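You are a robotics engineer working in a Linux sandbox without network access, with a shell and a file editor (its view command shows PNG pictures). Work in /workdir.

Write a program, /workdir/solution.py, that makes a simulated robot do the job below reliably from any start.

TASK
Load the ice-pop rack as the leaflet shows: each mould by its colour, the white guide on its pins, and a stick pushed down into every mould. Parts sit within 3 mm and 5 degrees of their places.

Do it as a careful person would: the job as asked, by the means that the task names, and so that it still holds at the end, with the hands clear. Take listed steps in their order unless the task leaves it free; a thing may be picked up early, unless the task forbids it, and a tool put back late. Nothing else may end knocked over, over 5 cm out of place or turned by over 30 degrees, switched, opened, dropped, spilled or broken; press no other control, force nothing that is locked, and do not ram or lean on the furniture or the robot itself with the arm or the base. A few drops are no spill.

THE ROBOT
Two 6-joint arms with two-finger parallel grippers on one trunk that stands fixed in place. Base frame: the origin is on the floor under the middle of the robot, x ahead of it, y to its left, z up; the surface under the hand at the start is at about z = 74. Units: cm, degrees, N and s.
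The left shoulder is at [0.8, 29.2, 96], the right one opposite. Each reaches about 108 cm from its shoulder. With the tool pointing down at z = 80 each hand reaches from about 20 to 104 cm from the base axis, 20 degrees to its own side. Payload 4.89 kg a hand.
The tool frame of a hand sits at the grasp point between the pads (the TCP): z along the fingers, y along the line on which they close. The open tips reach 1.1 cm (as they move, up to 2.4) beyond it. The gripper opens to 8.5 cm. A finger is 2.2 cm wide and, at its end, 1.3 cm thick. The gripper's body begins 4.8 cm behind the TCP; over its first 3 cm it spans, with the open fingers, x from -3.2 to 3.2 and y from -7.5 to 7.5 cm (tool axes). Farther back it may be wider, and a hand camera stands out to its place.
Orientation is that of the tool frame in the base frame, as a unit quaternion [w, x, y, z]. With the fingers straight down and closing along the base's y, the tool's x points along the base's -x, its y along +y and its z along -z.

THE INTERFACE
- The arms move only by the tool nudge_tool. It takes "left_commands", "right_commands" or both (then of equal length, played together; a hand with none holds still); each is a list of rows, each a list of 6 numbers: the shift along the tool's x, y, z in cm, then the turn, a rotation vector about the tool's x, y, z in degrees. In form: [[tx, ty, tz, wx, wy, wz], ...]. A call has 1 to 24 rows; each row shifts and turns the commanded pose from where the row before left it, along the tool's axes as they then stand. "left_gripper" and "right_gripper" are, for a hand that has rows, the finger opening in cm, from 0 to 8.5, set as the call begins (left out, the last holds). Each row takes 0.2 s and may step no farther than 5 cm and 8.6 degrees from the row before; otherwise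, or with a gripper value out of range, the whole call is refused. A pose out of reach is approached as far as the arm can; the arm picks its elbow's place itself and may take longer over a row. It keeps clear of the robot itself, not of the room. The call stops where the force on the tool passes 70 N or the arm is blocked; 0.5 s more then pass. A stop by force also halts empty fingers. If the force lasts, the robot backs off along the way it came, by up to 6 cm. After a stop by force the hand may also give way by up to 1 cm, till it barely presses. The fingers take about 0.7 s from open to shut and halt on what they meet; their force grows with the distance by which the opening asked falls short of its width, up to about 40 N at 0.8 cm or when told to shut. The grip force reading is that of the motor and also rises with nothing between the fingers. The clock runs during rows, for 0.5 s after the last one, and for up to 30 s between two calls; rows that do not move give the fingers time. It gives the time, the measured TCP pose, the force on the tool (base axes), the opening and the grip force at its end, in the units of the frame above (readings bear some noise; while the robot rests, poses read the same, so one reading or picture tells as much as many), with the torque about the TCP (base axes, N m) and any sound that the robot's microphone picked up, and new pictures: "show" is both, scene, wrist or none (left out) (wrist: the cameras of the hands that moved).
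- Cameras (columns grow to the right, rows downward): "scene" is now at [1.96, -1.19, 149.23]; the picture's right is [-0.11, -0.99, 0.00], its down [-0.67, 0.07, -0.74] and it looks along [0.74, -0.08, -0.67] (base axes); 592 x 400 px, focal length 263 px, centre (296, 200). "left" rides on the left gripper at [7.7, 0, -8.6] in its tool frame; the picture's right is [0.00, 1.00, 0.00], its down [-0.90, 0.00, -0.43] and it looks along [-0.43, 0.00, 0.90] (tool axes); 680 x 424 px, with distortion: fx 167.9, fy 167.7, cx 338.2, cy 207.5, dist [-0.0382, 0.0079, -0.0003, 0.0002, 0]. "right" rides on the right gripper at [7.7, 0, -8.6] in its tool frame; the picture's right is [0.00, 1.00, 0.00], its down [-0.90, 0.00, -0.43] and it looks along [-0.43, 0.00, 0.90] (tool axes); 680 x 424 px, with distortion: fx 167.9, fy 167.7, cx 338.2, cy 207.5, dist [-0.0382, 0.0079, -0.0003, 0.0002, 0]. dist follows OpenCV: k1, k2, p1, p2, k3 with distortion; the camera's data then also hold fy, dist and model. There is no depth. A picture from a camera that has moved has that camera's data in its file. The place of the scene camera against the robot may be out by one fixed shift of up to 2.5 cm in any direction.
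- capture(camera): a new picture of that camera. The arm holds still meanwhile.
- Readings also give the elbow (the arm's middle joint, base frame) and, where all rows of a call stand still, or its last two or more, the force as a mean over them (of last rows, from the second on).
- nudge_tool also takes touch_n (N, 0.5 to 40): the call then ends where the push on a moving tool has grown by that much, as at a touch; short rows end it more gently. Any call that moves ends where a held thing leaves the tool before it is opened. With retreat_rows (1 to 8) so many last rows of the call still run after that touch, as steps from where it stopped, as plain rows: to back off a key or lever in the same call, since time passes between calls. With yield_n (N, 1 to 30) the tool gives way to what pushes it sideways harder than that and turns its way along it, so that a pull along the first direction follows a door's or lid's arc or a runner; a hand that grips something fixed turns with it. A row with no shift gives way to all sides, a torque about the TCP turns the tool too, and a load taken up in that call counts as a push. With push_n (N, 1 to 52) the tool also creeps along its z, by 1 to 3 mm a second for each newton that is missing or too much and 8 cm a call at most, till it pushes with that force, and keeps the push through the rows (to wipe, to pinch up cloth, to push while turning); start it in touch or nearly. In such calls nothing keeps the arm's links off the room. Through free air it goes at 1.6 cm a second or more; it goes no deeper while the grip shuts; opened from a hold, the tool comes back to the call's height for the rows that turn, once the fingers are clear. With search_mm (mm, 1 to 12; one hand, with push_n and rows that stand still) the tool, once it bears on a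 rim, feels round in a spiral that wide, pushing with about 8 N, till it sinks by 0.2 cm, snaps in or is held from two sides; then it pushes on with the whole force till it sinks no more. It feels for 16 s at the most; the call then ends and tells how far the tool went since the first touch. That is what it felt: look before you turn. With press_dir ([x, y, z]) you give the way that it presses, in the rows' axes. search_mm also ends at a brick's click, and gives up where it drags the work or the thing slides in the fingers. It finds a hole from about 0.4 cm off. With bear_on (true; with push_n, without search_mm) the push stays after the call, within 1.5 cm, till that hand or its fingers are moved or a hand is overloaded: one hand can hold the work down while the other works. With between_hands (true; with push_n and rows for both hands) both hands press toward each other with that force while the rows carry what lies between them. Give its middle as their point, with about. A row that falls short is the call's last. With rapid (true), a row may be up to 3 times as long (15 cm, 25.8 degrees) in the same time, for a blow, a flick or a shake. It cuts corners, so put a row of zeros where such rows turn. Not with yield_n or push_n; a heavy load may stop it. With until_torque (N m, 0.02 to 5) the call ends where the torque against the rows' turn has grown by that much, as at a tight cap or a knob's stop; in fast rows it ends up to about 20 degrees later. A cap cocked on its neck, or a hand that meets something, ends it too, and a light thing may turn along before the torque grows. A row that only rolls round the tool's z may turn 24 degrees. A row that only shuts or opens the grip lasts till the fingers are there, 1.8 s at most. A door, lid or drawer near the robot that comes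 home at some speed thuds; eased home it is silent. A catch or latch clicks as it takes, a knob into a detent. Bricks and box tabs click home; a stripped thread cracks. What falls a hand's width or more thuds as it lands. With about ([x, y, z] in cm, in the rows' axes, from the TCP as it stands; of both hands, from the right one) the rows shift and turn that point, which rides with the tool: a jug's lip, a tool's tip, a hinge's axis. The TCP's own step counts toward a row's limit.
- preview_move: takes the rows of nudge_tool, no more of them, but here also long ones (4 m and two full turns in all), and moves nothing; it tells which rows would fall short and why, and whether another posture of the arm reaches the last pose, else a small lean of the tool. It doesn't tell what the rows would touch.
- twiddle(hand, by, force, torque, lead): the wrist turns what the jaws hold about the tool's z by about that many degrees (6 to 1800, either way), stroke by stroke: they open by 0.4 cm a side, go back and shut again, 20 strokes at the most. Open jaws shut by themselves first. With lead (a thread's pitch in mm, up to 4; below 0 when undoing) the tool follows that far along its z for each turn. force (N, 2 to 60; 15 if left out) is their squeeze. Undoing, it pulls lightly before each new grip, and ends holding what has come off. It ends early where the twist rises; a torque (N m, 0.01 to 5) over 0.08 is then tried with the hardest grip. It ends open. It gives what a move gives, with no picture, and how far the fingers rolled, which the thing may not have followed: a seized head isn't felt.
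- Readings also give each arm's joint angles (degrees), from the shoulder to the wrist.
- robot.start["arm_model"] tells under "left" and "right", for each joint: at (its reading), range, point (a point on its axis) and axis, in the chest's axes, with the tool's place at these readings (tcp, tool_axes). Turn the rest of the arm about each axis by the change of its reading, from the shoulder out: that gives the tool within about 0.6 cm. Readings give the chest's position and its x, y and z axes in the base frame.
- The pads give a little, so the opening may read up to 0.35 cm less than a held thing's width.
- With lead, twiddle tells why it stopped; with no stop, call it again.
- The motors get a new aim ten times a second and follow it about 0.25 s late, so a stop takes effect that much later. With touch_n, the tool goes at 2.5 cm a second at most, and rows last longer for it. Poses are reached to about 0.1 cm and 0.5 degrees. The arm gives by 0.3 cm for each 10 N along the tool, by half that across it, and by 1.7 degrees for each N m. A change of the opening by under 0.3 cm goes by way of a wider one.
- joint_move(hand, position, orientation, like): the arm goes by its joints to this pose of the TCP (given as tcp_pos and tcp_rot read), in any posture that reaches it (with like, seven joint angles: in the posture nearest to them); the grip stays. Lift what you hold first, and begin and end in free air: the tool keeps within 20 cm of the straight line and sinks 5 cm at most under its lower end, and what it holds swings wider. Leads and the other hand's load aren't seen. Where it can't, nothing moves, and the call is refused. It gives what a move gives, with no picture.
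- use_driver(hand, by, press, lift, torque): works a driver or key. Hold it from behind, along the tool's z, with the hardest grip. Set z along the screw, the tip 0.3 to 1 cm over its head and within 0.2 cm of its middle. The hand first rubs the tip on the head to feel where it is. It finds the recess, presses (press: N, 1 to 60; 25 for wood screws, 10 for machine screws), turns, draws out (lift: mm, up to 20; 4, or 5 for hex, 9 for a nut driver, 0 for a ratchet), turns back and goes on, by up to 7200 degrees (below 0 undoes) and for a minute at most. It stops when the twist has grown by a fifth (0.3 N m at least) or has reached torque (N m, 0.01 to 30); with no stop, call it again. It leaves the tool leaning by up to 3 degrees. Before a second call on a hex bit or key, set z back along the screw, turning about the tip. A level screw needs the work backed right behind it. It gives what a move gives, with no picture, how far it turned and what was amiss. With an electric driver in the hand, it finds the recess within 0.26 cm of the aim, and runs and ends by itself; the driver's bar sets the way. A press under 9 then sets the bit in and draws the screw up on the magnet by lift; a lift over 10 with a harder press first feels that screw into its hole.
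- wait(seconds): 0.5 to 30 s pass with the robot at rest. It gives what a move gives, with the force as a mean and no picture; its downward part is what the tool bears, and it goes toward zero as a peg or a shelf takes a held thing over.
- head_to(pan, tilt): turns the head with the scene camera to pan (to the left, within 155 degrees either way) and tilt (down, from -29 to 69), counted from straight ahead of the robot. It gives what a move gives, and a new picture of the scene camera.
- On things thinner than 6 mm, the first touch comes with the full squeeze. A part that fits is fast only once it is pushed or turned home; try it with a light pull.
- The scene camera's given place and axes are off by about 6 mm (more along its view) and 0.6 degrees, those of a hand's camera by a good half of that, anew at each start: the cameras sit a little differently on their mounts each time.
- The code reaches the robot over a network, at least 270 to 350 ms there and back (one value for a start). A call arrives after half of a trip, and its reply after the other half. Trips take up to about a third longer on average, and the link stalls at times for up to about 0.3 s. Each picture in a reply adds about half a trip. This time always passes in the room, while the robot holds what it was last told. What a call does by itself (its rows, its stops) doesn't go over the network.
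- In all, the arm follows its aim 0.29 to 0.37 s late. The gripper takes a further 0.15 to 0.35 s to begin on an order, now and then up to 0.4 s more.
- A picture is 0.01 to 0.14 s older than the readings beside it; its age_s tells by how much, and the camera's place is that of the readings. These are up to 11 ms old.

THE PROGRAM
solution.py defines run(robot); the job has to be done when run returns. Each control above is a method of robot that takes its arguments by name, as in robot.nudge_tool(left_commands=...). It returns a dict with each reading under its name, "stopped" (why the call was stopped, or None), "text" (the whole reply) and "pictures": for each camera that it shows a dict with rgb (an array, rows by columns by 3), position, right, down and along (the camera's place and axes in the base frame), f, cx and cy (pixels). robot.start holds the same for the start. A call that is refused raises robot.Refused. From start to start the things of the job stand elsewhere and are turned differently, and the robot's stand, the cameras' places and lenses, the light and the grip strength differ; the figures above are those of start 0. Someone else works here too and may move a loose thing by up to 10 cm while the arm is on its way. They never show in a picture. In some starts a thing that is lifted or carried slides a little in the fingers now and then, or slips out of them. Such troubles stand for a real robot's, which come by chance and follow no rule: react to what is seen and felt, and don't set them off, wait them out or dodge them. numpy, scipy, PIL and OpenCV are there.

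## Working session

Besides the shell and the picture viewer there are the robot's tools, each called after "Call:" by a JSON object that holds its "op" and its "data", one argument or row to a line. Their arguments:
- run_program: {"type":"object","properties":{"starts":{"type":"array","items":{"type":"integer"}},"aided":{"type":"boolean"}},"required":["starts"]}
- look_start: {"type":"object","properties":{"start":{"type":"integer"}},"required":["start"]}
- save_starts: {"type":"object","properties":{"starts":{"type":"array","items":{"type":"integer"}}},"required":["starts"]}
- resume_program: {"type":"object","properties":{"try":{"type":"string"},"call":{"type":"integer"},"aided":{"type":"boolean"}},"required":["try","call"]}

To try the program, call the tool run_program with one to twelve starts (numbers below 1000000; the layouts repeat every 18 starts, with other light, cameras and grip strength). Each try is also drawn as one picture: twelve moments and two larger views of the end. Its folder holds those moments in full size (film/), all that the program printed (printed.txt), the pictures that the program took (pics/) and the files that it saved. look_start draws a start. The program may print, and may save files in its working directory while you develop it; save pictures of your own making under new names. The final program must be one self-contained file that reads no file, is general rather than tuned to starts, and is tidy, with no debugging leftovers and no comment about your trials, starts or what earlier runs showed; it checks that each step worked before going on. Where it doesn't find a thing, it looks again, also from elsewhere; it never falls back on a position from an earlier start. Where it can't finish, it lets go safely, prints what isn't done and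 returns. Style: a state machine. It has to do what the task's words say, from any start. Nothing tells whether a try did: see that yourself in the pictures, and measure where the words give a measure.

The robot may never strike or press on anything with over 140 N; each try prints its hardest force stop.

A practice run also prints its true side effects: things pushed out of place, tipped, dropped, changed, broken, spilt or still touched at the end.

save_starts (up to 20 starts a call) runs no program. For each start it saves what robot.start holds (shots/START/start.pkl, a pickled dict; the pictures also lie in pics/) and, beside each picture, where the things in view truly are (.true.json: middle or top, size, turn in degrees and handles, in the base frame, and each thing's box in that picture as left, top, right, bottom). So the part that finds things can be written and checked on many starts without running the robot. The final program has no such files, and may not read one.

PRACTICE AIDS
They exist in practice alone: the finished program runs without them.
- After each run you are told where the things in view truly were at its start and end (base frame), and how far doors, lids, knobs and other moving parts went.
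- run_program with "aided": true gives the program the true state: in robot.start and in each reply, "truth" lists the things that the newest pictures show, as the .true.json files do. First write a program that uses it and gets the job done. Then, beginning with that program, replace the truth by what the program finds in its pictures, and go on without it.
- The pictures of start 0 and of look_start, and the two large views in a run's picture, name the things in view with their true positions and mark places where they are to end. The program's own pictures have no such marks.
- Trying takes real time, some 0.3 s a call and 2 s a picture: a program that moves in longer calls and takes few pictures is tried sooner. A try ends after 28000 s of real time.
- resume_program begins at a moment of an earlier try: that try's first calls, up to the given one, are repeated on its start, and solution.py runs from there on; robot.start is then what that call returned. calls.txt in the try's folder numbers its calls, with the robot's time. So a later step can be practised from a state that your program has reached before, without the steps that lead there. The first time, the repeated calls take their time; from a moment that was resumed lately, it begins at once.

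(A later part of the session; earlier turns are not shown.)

```bash
cd /workdir && ls && wc -l src/* dev/*
```

```text
build.sh
dev
dev.py
explore1.py
lay.py
load.py
lt.py
pics
rl.py
runs
sh.py
shots
solution.py
src
start0
t1.py
t10.py
t11.py
t12.py
t13.py
t14.py
t15.py
t16.py
t17.py
t18.py
t19.py
t2.py
t20.py
t21.py
t3.py
t4.py
t5.py
t6.py
t7.py
t8.py
t9.py
tplan.py
up.py
xlib.py
  190 src/10_geometry.py
   93 src/20_arm.py
   91 src/30_view.py
  273 src/32_edges.py
   43 src/34_table.py
  177 src/36_world.py
  257 src/40_plan.py
   69 src/50_rig.py
   50 src/52_body.py
  269 src/60_job.py
   34 dev/collect.py
   18 dev/mould_outline.txt
   13 dev/probe.py
   71 dev/trace.py
 1648 total
```

```bash
cd /workdir && cat src/10_geometry.py src/20_arm.py src/30_view.py
```

```text
"""Load the ice-pop rack: moulds by colour, the guide on its pins, a stick in every mould.

Lengths are in cm and angles in degrees. A thing's own frame stands in the middle of its
foot, with z up and x along its longer side.
"""
import itertools
import math
from dataclasses import dataclass, field, replace
from enum import Enum

import cv2
import numpy as np
from scipy import fft, ndimage
from scipy.spatial.transform import Rotation

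# ---------------------------------------------------------------------------- the parts

TABLE_Z = 74.0
SIZE = {
    "rack": (27.0, 16.0, 6.0),
    "mould": (5.2, 2.4, 9.5),
    "guide": (26.8, 13.2, 0.4),
    "stick": (1.0, 0.2, 11.4),
    "holder": (14.4, 9.0, 4.0),
    "tray": (20.4, 15.8, 3.2),
}
HANDLE = (4.0, 1.2, 3.0)
COLUMNS, ROWS = (-8.25, -2.75, 2.75, 8.25), (-3.4, 3.4)
PIN_X, PIN_TOP, LABEL_Y = 12.2, 11.8, 7.1
MOULD_SEAT, GUIDE_SEAT, STICK_SEAT = 0.7, 10.2, 4.0
TRAY_FLOOR = 0.5
HOLDER_COLUMNS, HOLDER_ROWS, HOLDER_FLOOR = (-5.4, -1.8, 1.8, 5.4), (-2.5, 2.5), 0.7
FLAVOURS_BY_HUE = ("hibiscus", "mamey", "pineapple", "lime")
LEAFLET_STEPS = (("lime", "mamey"), ("pineapple", "hibiscus"))

UP = np.array([0.0, 0.0, 1.0])
HANDS = ("left", "right")


# ----------------------------------------------------------------------------- geometry

def unit(v):
    return v / np.maximum(np.linalg.norm(v, axis=-1, keepdims=True), 1e-9)


def wrap(angle, period=360.0):
    return (angle + period / 2) % period - period / 2


def turn(rotvec):
    return cv2.Rodrigues(np.radians(np.asarray(rotvec, float)))[0]


def turn_z(angle):
    return turn([0, 0, angle])


def rotvec_of(matrix):
    return Rotation.from_matrix(matrix).as_rotvec(degrees=True)


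class Pose:
    """A rigid placement: position p and axes R."""

    def __init__(self, p=(0, 0, 0), R=None):
        self.p = np.array(p, float)
        self.R = np.eye(3) if R is None else R

    def __matmul__(self, other):
        return Pose(self.p + self.R @ other.p, self.R @ other.R)

    def __call__(self, points):
        return np.asarray(points, float) @ self.R.T + self.p

    def inverse(self):
        return Pose(-self.R.T @ self.p, self.R.T)

    def shifted(self, by):
        return Pose(self.p + by, self.R)

    def raised(self, by):
        return self.shifted(by * UP)

    def varied(self, x, pivot=(0, 0, 0)):
        """Shifted by x[:3] and turned by x[3:] about pivot, all in the pose's own axes."""
        R = turn(x[3:6])
        return self @ Pose(x[:3] + pivot - R @ pivot, R)

    @property
    def yaw(self):
        return math.degrees(math.atan2(-self.R[0, 1], self.R[1, 1]))

    @property
    def lean(self):
        return math.degrees(math.acos(min(1.0, max(-1.0, self.R[2, 2]))))


def upright(x, y, z, yaw):
    return Pose((x, y, z), turn_z(yaw))


def both_ways(pose):
    return [pose, pose @ upright(0, 0, 0, 180)]


def tool_axes(yaw, tilt):
    """Fingers down, then swung by tilt toward the heading yaw; the camera trails behind."""
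    return turn_z(yaw) @ turn([0, -tilt, 0]) @ np.diag([-1.0, 1.0, -1.0])


@dataclass
class Box:
    pose: Pose
    half: np.ndarray

    def lattice(self, count):
        return self.pose(np.array(list(itertools.product(np.linspace(-1, 1, count), repeat=3))) * self.half)

    def balls(self, smallest=0.5):
        """Rows of x, y, z and radius: balls that fill the box."""
        radius = self.half.min()
        spans = [np.linspace(radius - h, h - radius, 1 + math.ceil(1.6 * (h - radius) / max(radius, smallest)))
                 for h in self.half]
        centres = self.pose(list(itertools.product(*spans)))
        return np.c_[centres, np.full(len(centres), radius)]


def block(pose, size, at=(0, 0, 0)):
    """A box of that size whose foot stands at a point of the pose's frame."""
    half = np.array(size) / 2
    return Box(pose @ Pose(at + half * UP), half)


class Boxes:
    """Many boxes, for tests against many points at once."""

    def __init__(self, boxes):
        self.axes = np.array([b.pose.R for b in boxes]).reshape(-1, 3, 3)
        self.centres = np.array([b.pose.p for b in boxes]).reshape(-1, 1, 3)
        self.halves = np.array([b.half for b in boxes]).reshape(-1, 1, 3)

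    def distance(self, points):
        over = np.abs((points - self.centres) @ self.axes) - self.halves
        outside = np.sqrt((np.maximum(over, 0) ** 2).sum(2))
        return (outside + np.minimum(over.max(2), 0)).min(0, initial=np.inf)

    def hide(self, eye, points):
        """Which points are hidden from the eye by one of the boxes."""
        start = (eye - self.centres) @ self.axes
        way = (points - eye) @ self.axes
        way = np.where(np.abs(way) < 1e-9, 1e-9, way)
        a, b = (-self.halves - start) / way, (self.halves - start) / way
        enter, leave = np.minimum(a, b).max(2), np.maximum(a, b).min(2)
        return ((enter < leave) & (enter < 0.995) & (leave > 0)).any(0)


@dataclass(eq=False)
class Thing:
    """A part: local is its pose in its carrier, or in the room; None while that isn't known."""
    kind: str
    local: Pose = None
    carrier: "Thing" = None
    flavour: str = ""

    @property
    def name(self):
        return f"{self.flavour} {self.kind}".strip()

    @property
    def pose(self):
        return self.carrier.pose @ self.local if self.carrier else self.local

    @property
    def root(self):
        return self.carrier.root if self.carrier else self

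    def put(self, pose, carrier=None):
        self.local, self.carrier = carrier.pose.inverse() @ pose if carrier else pose, carrier

    def boxes(self, pose=None):
        pose = pose or self.pose
        boxes = [block(pose, SIZE[self.kind])]
        if self.kind == "guide":
            boxes.append(block(pose, HANDLE, (0, 0, SIZE["guide"][2])))
        if self.kind == "rack":
            for x in (-PIN_X, PIN_X):
                boxes.append(block(pose, (1.4, 1.4, GUIDE_SEAT), (x, 0, 0)))
                boxes.append(block(pose, (0.7, 0.7, PIN_TOP), (x, 0, 0)))
        return boxes


# ------------------------------------------------------------------------ hands and arms

CAMERA_AT = np.array([7.7, 0.0, -8.6])
FULL_OPENING = 8.5


def finger_reach(opening):
    """How far the tips stand beyond the tool's origin; they swing on links 5.7 cm long."""
    return min(2.4, math.sqrt(5.7 ** 2 - (opening / 2 - 0.5) ** 2) - 3.2)


def hand_boxes(opening, palm=4.8):
    """The gripper's fingers, links and body in the tool frame."""
    inner, tip = opening / 2, finger_reach(opening)
    knuckle_y, knuckle_z = min(2.95 + 1.22 * inner, 7.0), -0.1 - 0.49 * inner

    def bar(a, b, width, thickness):
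        a, b = np.r_[0, a], np.r_[0, b]
        along = unit(b - a)
        axes = np.array([[1, 0, 0], np.cross(along, [1, 0, 0]), along]).T
        return Box(Pose((a + b) / 2, axes), np.array([width, thickness, np.linalg.norm(b - a)]) / 2)

    boxes = [bar((0, -palm), (0, -14), 6.4, 7.5)]
    for s in (-1, 1):
        boxes += [
            bar((s * (inner + 0.67), tip), (s * (inner + 0.67), tip - 4.0), 2.2, 1.34),
            bar((s * (inner + 0.4), tip - 4.5), (s * knuckle_y, knuckle_z - 2.0), 2.2, 1.5),
            bar((s * knuckle_y, knuckle_z), (s * knuckle_y, knuckle_z - 3.3), 1.8, 1.7),
            bar((s * (inner + 0.75), tip - 3.9), (s * 1.3, -7.7), 3.9, 1.3),
            bar((s * (4.6 + 0.5 * inner), tip - 4.4), (s * (5.7 + 0.2 * inner), -8.5), 2.8, 1.8),
        ]
    return boxes


def hand_balls(opening, cache={}):
    key = round(opening, 1)
    if key not in cache:
        tip = finger_reach(key)
        corners = [(x, s * (key / 2 + y), tip, 0) for x in (-1.1, 1.1) for y in (0, 1.3) for s in (-1, 1)]
        camera = [(8.1, 0, -9.6, 2.8), (5.5, 0, -12.0, 2.5)]
        cache[key] = np.vstack([b.balls() for b in hand_boxes(key)] + [corners, camera])
    return cache[key]


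class Arm:
    """Closed-form kinematics of one arm, with the elbow up and the wrist outward."""

    def __init__(self, hand, start):
        model = start["arm_model"][hand]
        point, axis = np.array(model["point"]), unit(np.array(model["axis"], float))
        wrist = point[5] + axis[5] * ((point[6] - point[5]) @ axis[5])
        self.mirror = np.array([1.0, -1.0 if hand == "left" else 1.0, 1.0])
        self.base = point[0] + np.array(start["chest position"])
        self.upper = np.linalg.norm(np.cross(point[3] - point[1], axis[1]))
        self.fore = np.linalg.norm(np.cross(point[4] - point[3], axis[1]))
        self.offset = abs((wrist - point[0]) @ axis[1])
        self.knuckle = abs((wrist - point[4]) @ axis[5])
        self.tool = abs((np.array(model["tcp"]) - wrist) @ axis[6])
        self.ranges = np.array(model["range"])[[0, 1, 3, 4, 5, 6]]

    def solve(self, pose, least_bend=13.0):
        """The joint angles and balls that cover the links, or None where out of reach."""
        x, z = pose.R[:, 0] * self.mirror, pose.R[:, 2] * self.mirror
        wrist = (pose.p - self.base) * self.mirror - self.tool * z
        radius = math.hypot(wrist[0], wrist[1])
        if radius < self.offset + 5:
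            return None
        swing = math.atan2(wrist[1], wrist[0]) - math.asin(self.offset / radius)
        c, s = math.cos(swing), math.sin(swing)
        out, side = np.array([c, s, 0]), np.array([-s, c, 0])
        forward, rise = -z[2], z @ out
        link = (forward * out + rise * UP) / max(math.hypot(forward, rise), 1e-6)
        end = wrist - self.knuckle * link - self.offset * side
        r, h = end @ out, end[2]
        cosine = (r * r + h * h - self.upper ** 2 - self.fore ** 2) / (2 * self.upper * self.fore)
        if not -1 < cosine < math.cos(math.radians(least_bend)):
            return None
        bend = math.acos(cosine)
        lift = math.atan2(r, h) - math.atan2(self.fore * math.sin(bend), self.upper + self.fore * cosine)
        pitch = lift + bend + math.atan2(rise, forward)
        roll = math.atan2(-np.linalg.det([link, x, z]), -link @ x)
        angles = np.degrees([swing, lift, bend, pitch, math.acos(np.clip(z @ side, -1, 1)), roll])
        if (angles < self.ranges[:, 0] + 3).any() or (angles > self.ranges[:, 1] - 3).any():
            return None
        elbow = self.upper * (math.sin(lift) * out + math.cos(lift) * UP)
        joint = end + self.offset * side
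        centres = np.array([wrist + 10 * z, wrist + 5 * z, wrist, wrist - 2 * z, wrist - 5 * link,
                            joint, joint - 2 * link, end + 9 * side, end + 4.5 * side, end, end - 1.3 * side]
                           + [end + (elbow - end) * k / 8 for k in range(1, 9)])
        radii = np.r_[np.full(11, 4.3), np.linspace(4.3, 6.3, 8)]
        return angles, np.c_[centres * self.mirror + self.base, radii]


# ------------------------------------------------------------------------------ pictures

class Camera:
    """A hand camera's lens, and the error of its mount: a shift and a turn in its own axes."""

    def __init__(self, picture):
        self.size = picture["rgb"].shape[1::-1]
        self.focal = np.array([picture["f"], picture.get("fy", picture["f"])])
        self.centre = np.array([picture["cx"], picture["cy"]]) - 0.5
        self.dist = np.array(picture.get("dist", np.zeros(5)), float)
        self.error = np.zeros(6)
        self._blind = {}

    def pixels(self, local):
        depth = np.maximum(local[..., 2], np.hypot(local[..., 0], local[..., 1]) / 3 + 1e-6)
        x, y = local[..., 0] / depth, local[..., 1] / depth
        r, (k1, k2, p1, p2, k3) = x * x + y * y, self.dist
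        gain = 1 + r * (k1 + r * (k2 + r * k3))
        bent = np.stack([x * gain + 2 * p1 * x * y + p2 * (r + 2 * x * x),
                         y * gain + 2 * p2 * x * y + p1 * (r + 2 * y * y)], -1)
        return bent * self.focal + self.centre

    def blind(self, opening, mount):
        """The pixels that the gripper or the picture's border takes."""
        key = round(opening, 1)
        if key not in self._blind:
            mask = np.zeros(self.size[::-1], np.uint8)
            for box in hand_boxes(key, palm=6.1):
                local = mount.inverse()(box.lattice(7))
                local = local[local[:, 2] > np.hypot(local[:, 0], local[:, 1]) / 3]
                if len(local):
                    cv2.fillConvexPoly(mask, cv2.convexHull(self.pixels(local).round().astype(np.int32)), 1)
            mask[[0, -1]] = mask[:, [0, -1]] = 1
            self._blind[key] = cv2.dilate(mask, np.ones((5, 5), np.uint8))
        return self._blind[key]


class View:
    """One picture of a hand camera, with the hand's pose as it was taken."""

    def __init__(self, picture, camera, tool, opening):
        axes = np.array([picture["right"], picture["down"], picture["along"]]).T
        self.nominal = Pose(picture["position"], Rotation.from_matrix(axes).as_matrix())
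        self.camera, self.tool = camera, tool
        self.rgb = np.asarray(picture["rgb"], np.uint8)
        self.blind = camera.blind(opening, tool.inverse() @ self.nominal)

    @property
    def eye(self):
        return self.nominal.varied(self.camera.error)

    def project(self, points):
        return self.camera.pixels(self.eye.inverse()(points))

    def clear(self, pixels):
        return remap(self.blind, pixels, cv2.INTER_NEAREST) == 0

    def colours(self, pixels):
        return remap(self.rgb, pixels, cv2.INTER_CUBIC).astype(np.float32)

    def sees(self, points, boxes=None):
        seen = self.clear(self.project(points))
        return seen if boxes is None else seen & ~boxes.hide(self.eye.p, points)

    def sharpness(self, points):
        """Pixels to the cm at points of a level plane, in the poorer direction."""
        way = points - self.eye.p
        return self.camera.focal[0] * np.abs(way[..., 2]) / (way ** 2).sum(-1)


def remap(image, pixels, mode):
    grid = pixels.astype(np.float32).reshape(-1, pixels.shape[-2], 2)
    values = cv2.remap(image, grid[..., 0], grid[..., 1], mode, borderMode=cv2.BORDER_REPLICATE)
    return values.reshape(pixels.shape[:-1] + image.shape[2:])


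class Grid:
    """Cells of a level plane; the first index runs along x, the second along y."""

    def __init__(self, low, high, cell):
        self.low, self.cell = np.array(low, float), cell
        self.xs, self.ys = (np.arange(a, b, cell) for a, b in zip(low, high))

    def points(self, z):
        x, y = np.meshgrid(self.xs, self.ys, indexing="ij")
        return np.stack([x, y, np.full(x.shape, z)], -1)

    def read(self, values, points):
        index = (points[..., 1::-1] - self.low[::-1]) / self.cell
        return remap(values, index, cv2.INTER_LINEAR)
```

```bash
cd /workdir && cat src/32_edges.py src/34_table.py
```

```text
# ---------------------------------------------------------------------------------- edges

ANY, COLOUR, DARK_INSIDE, BROWN_INSIDE, VIVID_INSIDE, WHITE_INSIDE, WHITE_OUTSIDE, WHITE_LINE = range(8)


@dataclass
class Edges:
    """Points on a thing's edges, with the edge's direction, its outward side and its look.

    A point shows while the cosine of its outward side to the eye's bearing is within facing.
    """
    points: np.ndarray
    along: np.ndarray
    outward: np.ndarray
    looks: np.ndarray
    facing: np.ndarray

    def __add__(self, other):
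        return Edges(*(np.concatenate(pair) for pair in zip(vars(self).values(), vars(other).values())))

    def at(self, pose):
        return replace(self, points=pose(self.points), along=self.along @ pose.R.T, outward=self.outward @ pose.R.T)

    def only(self, least, most):
        """These edges as part of an outline, which depends on where it is seen from."""
        return replace(self, facing=np.tile([least, most], (len(self.points), 1)))


def level_edges(points, outward, centres, z, look):
    points = np.array([[x + a, y + b, z] for x, y in centres for a, b in points])
    outward = unit(np.tile(np.c_[outward, np.zeros(len(outward))], (len(centres), 1)))
    return Edges(points, np.cross(outward, UP), outward, np.full(len(points), look), None).only(-2, 2)


def oblong(size, z, look, counts, centres=((0, 0),), span=0.8):
    """The straight sides of rectangles; counts are the points on a long and on a short side."""
    points, outward = [], []
    for axis, side in itertools.product((0, 1), (-1, 1)):
        for t in np.linspace(-span, span, counts[axis]) if counts[axis] > 1 else [0] * counts[axis]:
            points.append(np.roll([t, side], axis) * np.array(size[:2]) / 2)
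            outward.append(np.roll([0, side], axis))
    return level_edges(points, outward, centres, z, look)


def oval(size, z, look, count, centres=((0, 0),), power=2):
    """Ellipses or, with a higher power, their squarer kin; the points are evenly spread."""
    angles, half = np.linspace(0, 2 * np.pi, 400), np.array(size[:2]) / 2
    circle = np.c_[np.cos(angles), np.sin(angles)]
    curve = circle / (np.abs(circle) ** power).sum(1, keepdims=True) ** (1 / power)
    way = np.r_[0, np.linalg.norm(np.diff(curve * half, axis=0), axis=1).cumsum()]
    curve = curve[np.searchsorted(way, np.arange(count) * way[-1] / count)]
    return level_edges(curve * half, np.sign(curve) * np.abs(curve) ** (power - 1) / half, centres, z, look)


def block_outline(size, look):
    """The outline of a block, as seen from above."""
    return (oblong(size, size[2], look, (22, 14), span=0.92).only(-1, -0.02)
            + oblong(size, 0, look, (22, 14), span=0.92).only(0.02, 1))


MOUNT_SPREAD = (0.25, 0.25, 0.45, 0.4, 0.4, 0.4)
PLACES = tuple(itertools.product(COLUMNS, ROWS))
LABELS = tuple(itertools.product(COLUMNS, (-LABEL_Y, LABEL_Y)))
TOP = {"rack": 5.97, "mould": 9.5, "guide": 0.4, "holder": 2.5, "tray": 2.5}
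BLOCKS = ("holder", "tray")
SOCKET = (1.55, 0.75)
RIM = oval((5.07, 2.27), TOP["mould"], WHITE_LINE, 32, power=4)
RIM_CLOSE_UP = (oval((4.86, 2.06), 9.52, WHITE_OUTSIDE, 48, power=4)
                + oval(SIZE["mould"], 9.1, WHITE_INSIDE, 48, power=4).only(0.5, 1)
                + oblong(SOCKET, 9.33, DARK_INSIDE, (0, 4), span=0.5))
EDGES = {
    "rack": (oblong((2.42, 5.07), TOP["rack"], ANY, (2, 4), PLACES, 0.6)
             + oblong((4.4, 1.58), TOP["rack"], COLOUR, (4, 1), LABELS, 0.7)
             + oblong(SIZE["rack"], TOP["rack"], ANY, (0, 10), span=0.9)),
    "mould": RIM + oblong(SOCKET, 9.33, DARK_INSIDE, (3, 2), span=0.5),
    "guide": (oblong(SIZE["guide"], TOP["guide"], WHITE_INSIDE, (24, 14), span=0.92)
              + oblong((0.64, 1.45), TOP["guide"], DARK_INSIDE, (1, 2), PLACES, 0.4)),
    "holder": block_outline(SIZE["holder"], BROWN_INSIDE),
    "tray": block_outline(SIZE["tray"], COLOUR),
}
HELD_EDGES = {"mould": RIM_CLOSE_UP + oval((4.12, 1.7), 0, VIVID_INSIDE, 72, power=4).only(0.5, 1), "guide": EDGES["guide"]}


@dataclass
class Sighting:
    """Where a view shows points of a thing's edges, as lines through pixels."""
    view: View
    points: np.ndarray
    pixels: np.ndarray
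    normals: np.ndarray
    sought: int

    def linearise(self, pose):
        """The misses in pixels, and their slopes by the thing's pose and by the camera's."""
        relative = self.view.eye.inverse() @ pose
        local = relative(self.points)
        probes = self.view.camera.pixels(local + 0.01 * np.eye(4, 3, -1)[:, None])
        misses = ((probes - self.pixels) * self.normals).sum(2)
        by_local = (misses[1:] - misses[0]).T / 0.01
        by_point = by_local @ relative.R
        return (misses[0], np.c_[by_point, np.radians(np.cross(self.points, by_point))],
                -np.c_[by_local, np.radians(np.cross(local, by_local))])


def edge_responses(profiles):
    """For colour profiles across edges, with four samples to a pixel: how much each look fits."""
    slope = 4 * ndimage.gaussian_filter1d(profiles, 2.5, axis=1, order=1)
    whiteness = profiles[..., 1:].min(2)
    whitening = 6 * ndimage.gaussian_filter1d(whiteness, 2.5, axis=1, order=1)
    return np.stack([
        np.linalg.norm(slope, axis=2),
        np.linalg.norm(slope - slope.mean(2, keepdims=True), axis=2),
        slope.sum(2) / 1.7,
        (slope / (profiles + 20)) @ (-130, 150, 0),
        -500 * ndimage.gaussian_filter1d(np.ptp(profiles, axis=2) / (profiles.max(2) + 30), 2.5, axis=1, order=1),
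        -whitening,
        whitening,
        -40 * ndimage.gaussian_filter1d(whiteness, 3.5, axis=1, order=2),
    ])


def sight(view, edges, pose, reach, boxes=None):
    """Seek each edge that should be in view, up to reach (cm) from where the pose has it."""
    placed = edges.at(pose)
    pixels = view.project(placed.points)
    along = unit(view.project(placed.points + 0.01 * placed.along) - pixels)
    normals = along[:, ::-1] * [-1, 1]
    scale = ((view.project(placed.points + 0.01 * placed.outward) - pixels) * normals).sum(1) / 0.01
    normals *= np.where(scale < 0, -1, 1)[:, None]
    limits = np.clip(reach * np.abs(scale), 1.2, 12)
    offsets = np.arange(-4 * math.ceil(limits.max() + 2), 4 * math.ceil(limits.max() + 2) + 1) / 4
    lines = pixels[:, None] + offsets[:, None] * normals[:, None]
    profiles = sum(view.colours(lines + side * along[:, None]) for side in (-0.8, 0, 0.8)) / 3
    index = np.arange(len(pixels))
    response = edge_responses(profiles)[edges.looks, index]
    before, here, after = response[:, :-2], response[:, 1:-1], response[:, 2:]
    nearness = np.abs(offsets[1:-1]) / limits[:, None]
    peaks = (here >= before) & (here > after) & (nearness <= 1) & view.clear(lines)[:, 1:-1]
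    merit = np.where(peaks, here * (1 - 0.4 * nearness ** 2), 0)
    best = merit.argmax(1)
    a, b, c = before[index, best], here[index, best], after[index, best]
    found = offsets[best + 1] + (a - c) / np.minimum(a - 2 * b + c, -1e-6) / 8
    facing = (unit((pose.inverse()(view.eye.p) - edges.points) * [1, 1, 0]) * edges.outward).sum(1)
    sought = (view.sees(placed.points, boxes) & (np.abs(scale) > 2.0)
              & (facing >= edges.facing[:, 0]) & (facing <= edges.facing[:, 1]))
    good = sought & (merit[index, best] > 5)
    return Sighting(view, edges.points[good], (pixels + found[:, None] * normals)[good], normals[good], sought.sum())


@dataclass
class Fit:
    """A pose to be fitted to edges. It may leave its start by about spread, about the pivot."""
    edges: Edges
    start: Pose
    spread: tuple
    boxes: Boxes = None
    pivot: np.ndarray = field(default_factory=lambda: np.zeros(3))
    change: np.ndarray = field(default_factory=lambda: np.zeros(6))
    sought: int = 0
    support: float = 0.0

    @property
    def pose(self):
        return self.start.varied(self.change, self.pivot)

    def slopes(self, by_pose):
        return np.c_[by_pose[:, :3], by_pose[:, 3:] - np.radians(np.cross(self.pivot, by_pose[:, :3]))]


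def adjust(fits, views, reach, cameras=(), rounds=5):
    """Fit poses, and the mounts of the given cameras, to the edges that the views show."""
    unknowns = [fit.change for fit in fits] + [camera.error for camera in cameras]
    spread = np.concatenate([fit.spread for fit in fits] + [MOUNT_SPREAD] * len(cameras))
    stiffness = 1 / np.maximum(spread, 1e-4) ** 2
    for width in np.geomspace(reach, 0.12, rounds):
        sightings = [(k, sight(view, fit.edges, fit.pose, width, fit.boxes))
                     for k, fit in enumerate(fits) for view in views]
        for _ in range(3):
            matrix, pull = np.diag(stiffness), stiffness * np.concatenate(unknowns)
            for k, sighting in sightings:
                misses, by_pose, by_camera = sighting.linearise(fits[k].pose)
                slopes, index = fits[k].slopes(by_pose), 6 * k + np.arange(6)
                if sighting.view.camera in cameras:
                    slopes = np.c_[slopes, by_camera]
                    index = np.r_[index, 6 * (len(fits) + cameras.index(sighting.view.camera)) + np.arange(6)]
                weighted = slopes.T * 2 / (1 + (misses / (0.25 + 2 * width)) ** 2)
                matrix[np.ix_(index, index)] += weighted @ slopes
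                pull[index] += weighted @ misses
            for unknown, step in zip(unknowns, np.linalg.solve(matrix, pull).reshape(-1, 6)):
                unknown -= step
    for k, fit in enumerate(fits):
        own = [sighting for index, sighting in sightings if index == k]
        fit.sought = sum(sighting.sought for sighting in own)
        fit.support = sum((np.abs(s.linearise(fit.pose)[0]) < 0.9).sum() for s in own) / max(fit.sought, 1)


# ------------------------------------------------------------------------- finding things

def hsv(colours):
    """Hue in degrees from -180 to 180, saturation and value."""
    values = cv2.cvtColor(np.float32(colours).reshape(-1, 1, 3) / 255, cv2.COLOR_RGB2HSV).reshape(colours.shape)
    return wrap(values[..., 0]), values[..., 1], values[..., 2]


def tint(kind, image):
    """A measure that is greater by 1 or more inside the top of such a thing than round it."""
    if kind == "mould":
        return -np.log(image.sum(2) + 40) / 0.35
    hue, saturation, value = hsv(image)
    if kind == "holder":
        return 1.0 * ((hue > 6) & (hue < 28) & (saturation > 0.45) & (value < 0.75))
    if kind == "tray":
        return 1.0 * ((hue < -120) & (saturation > 0.25))
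    return 2.5 * ((saturation < 0.25) & (value > 0.4))


def edge_field(image):
    """The image's edges as doubled directions, of length 1 at the most."""
    slope = (cv2.Sobel(image, -1, 0, 1) + 1j * cv2.Sobel(image, -1, 1, 0)) / 8
    return ndimage.gaussian_filter((slope ** 2).sum(2) / ((np.abs(slope) ** 2).sum(2) + 6.0 ** 2), 0.7)


def stencil(grid, points, values):
    """The transform of values that are spread at points round the origin, for correlating."""
    image = np.zeros((len(grid.xs), len(grid.ys)), np.complex64)
    np.add.at(image, tuple(np.round(points[:, :2] / grid.cell).astype(int).T), values)
    return np.conj(fft.fft2(image)) / len(points)


def scan(kind, views, grid, foot):
    """How well the top of that kind of thing fits the views, for each yaw and cell."""
    points, size = grid.points(foot + TOP[kind]), np.array(SIZE[kind][:2])
    layers = []
    for view in views:
        pixels = view.project(points)
        image, clear = cv2.GaussianBlur(view.colours(pixels), (0, 0), 0.7), view.clear(pixels)
        seen = cv2.blur(clear.astype(np.float32), (round(size[1] / grid.cell),) * 2)
        layers.append((fft.fft2(np.complex64(edge_field(image) * clear)), fft.fft2(np.float32(tint(kind, image))),
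                       np.float32(np.minimum(view.sharpness(points), 7)) * seen ** 2))
    if kind == "mould":
        edges, yaws = RIM, np.arange(0, 180, 15)
        rings = [oval(ring, 0, ANY, 24) for ring in ((0.9, 0.2), (3.4, 1.6))]
    else:
        edges, yaws = EDGES[kind], np.arange(0, 180, 6 if kind in BLOCKS else 3)
        rings = [oblong(ring, 0, ANY, (30, 20)) for ring in (size - 1.5, size + 4)]
    slack = np.ones((2 * round(0.5 / grid.cell) + 1,) * 2, np.uint8)
    scores = np.zeros((len(yaws),) + points.shape[:2], np.float32)
    for k, yaw in enumerate(yaws):
        placed, inner, outer = (e.at(upright(0, 0, 0, yaw)) for e in [edges] + rings)
        outline = stencil(grid, placed.points, (placed.outward @ [1, 1j, 0]) ** 2)
        contrast = stencil(grid, inner.points, 1) - stencil(grid, outer.points, 1)
        for lines, tints, weight in layers:
            score = np.clip(fft.ifft2(tints * contrast).real, 0, 1)
            if kind not in BLOCKS:
                score *= np.maximum(fft.ifft2(lines * outline).real, 0)
            scores[k] += weight * (0.8 * cv2.dilate(score, slack) + 0.2 * score)
    return yaws, scores / (sum(layer[2] for layer in layers) + 2)


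def candidates(kind, views, middle, radius, foot, count):
    """The likeliest poses of that kind of thing near a point, with their scores, best first."""
    cell = 0.2 if kind == "mould" else 1 / 3
    half = [cell * fft.next_fast_len(round(2 * (r + SIZE[kind][0] / 2) / cell)) / 2 for r in radius]
    grid = Grid(np.subtract(middle[:2], half), np.add(middle[:2], half) - cell / 2, cell)
    yaws, scores = scan(kind, views, grid, foot)
    best = scores.max(0) * (np.abs(grid.xs - middle[0]) <= radius[0])[:, None] * (np.abs(grid.ys - middle[1]) <= radius[1])
    found = []
    while len(found) < count and best.max() > 0.1:
        i, j = np.unravel_index(best.argmax(), best.shape)
        found.append((float(best[i, j]), upright(grid.xs[i], grid.ys[j], foot, yaws[scores[:, i, j].argmax()])))
        best[np.hypot(grid.xs[:, None] - grid.xs[i], grid.ys - grid.ys[j]) < 2.4] = 0
    return found

# ----------------------------------------------------------------------------- the table

def wood_mask(colours, chosen):
    """Which of the chosen colours are the table's wood."""
    hue, saturation, value = hsv(colours)
    wood = (chosen & (hue > 26) & (hue < np.where(value > 0.97, 62, 50)) & (saturation > 0.25) & (saturation < 0.7)
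            & (value > np.where(saturation > 0.42, 0.25, 0.5)))
    return wood & (saturation > 0.7 * np.median(saturation[wood])) if wood.any() else wood


class Table:
    """A map of the table's top: its edges, the wall at its right and the things of other jobs."""

    def __init__(self, views, things):
        self.grid = grid = Grid((36, -90), (130, 64), 0.5)
        points = grid.points(TABLE_Z)
        known = Boxes([Box(b.pose, b.half + 0.5) for thing in things for b in thing.boxes()])
        pictured, seen, wood = np.zeros((3,) + points.shape[:2], int)
        for view in views:
            pixels = view.project(points)
            clear = view.clear(pixels) & (view.sharpness(points) > 1.0)
            pictured += clear
            clear[clear] = ~known.hide(view.eye.p, points[clear])
            seen += clear
            wood += wood_mask(view.colours(pixels), clear)
        bare = wood > seen / 3
        top = np.zeros(bare.shape, np.uint8)
        wide = np.argwhere(ndimage.binary_opening(bare, np.ones((7, 7))))
        cv2.fillConvexPoly(top, cv2.convexHull(np.int32(wide[:, ::-1])), 1)
        rows = top.sum(1) > top.sum(1).max() / 2
        self.wall = np.median(grid.ys[top[rows].argmax(1)]) - 1.2
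        strange = ~bare & (top.cumsum(0) > 3) & (grid.ys > self.wall + 4) & ((seen > 0) | (pictured == 0))
        strange = ndimage.binary_opening(strange, np.ones((4, 4)))
        strange[-1] = True
        self._from_strangers = np.float32(ndimage.distance_transform_edt(~strange) * grid.cell)
        self._from_edges = np.float32(ndimage.distance_transform_edt(top) * grid.cell)

    def from_strangers(self, points):
        return self.grid.read(self._from_strangers, points)

    def from_edges(self, points):
        return self.grid.read(self._from_edges, points)
```

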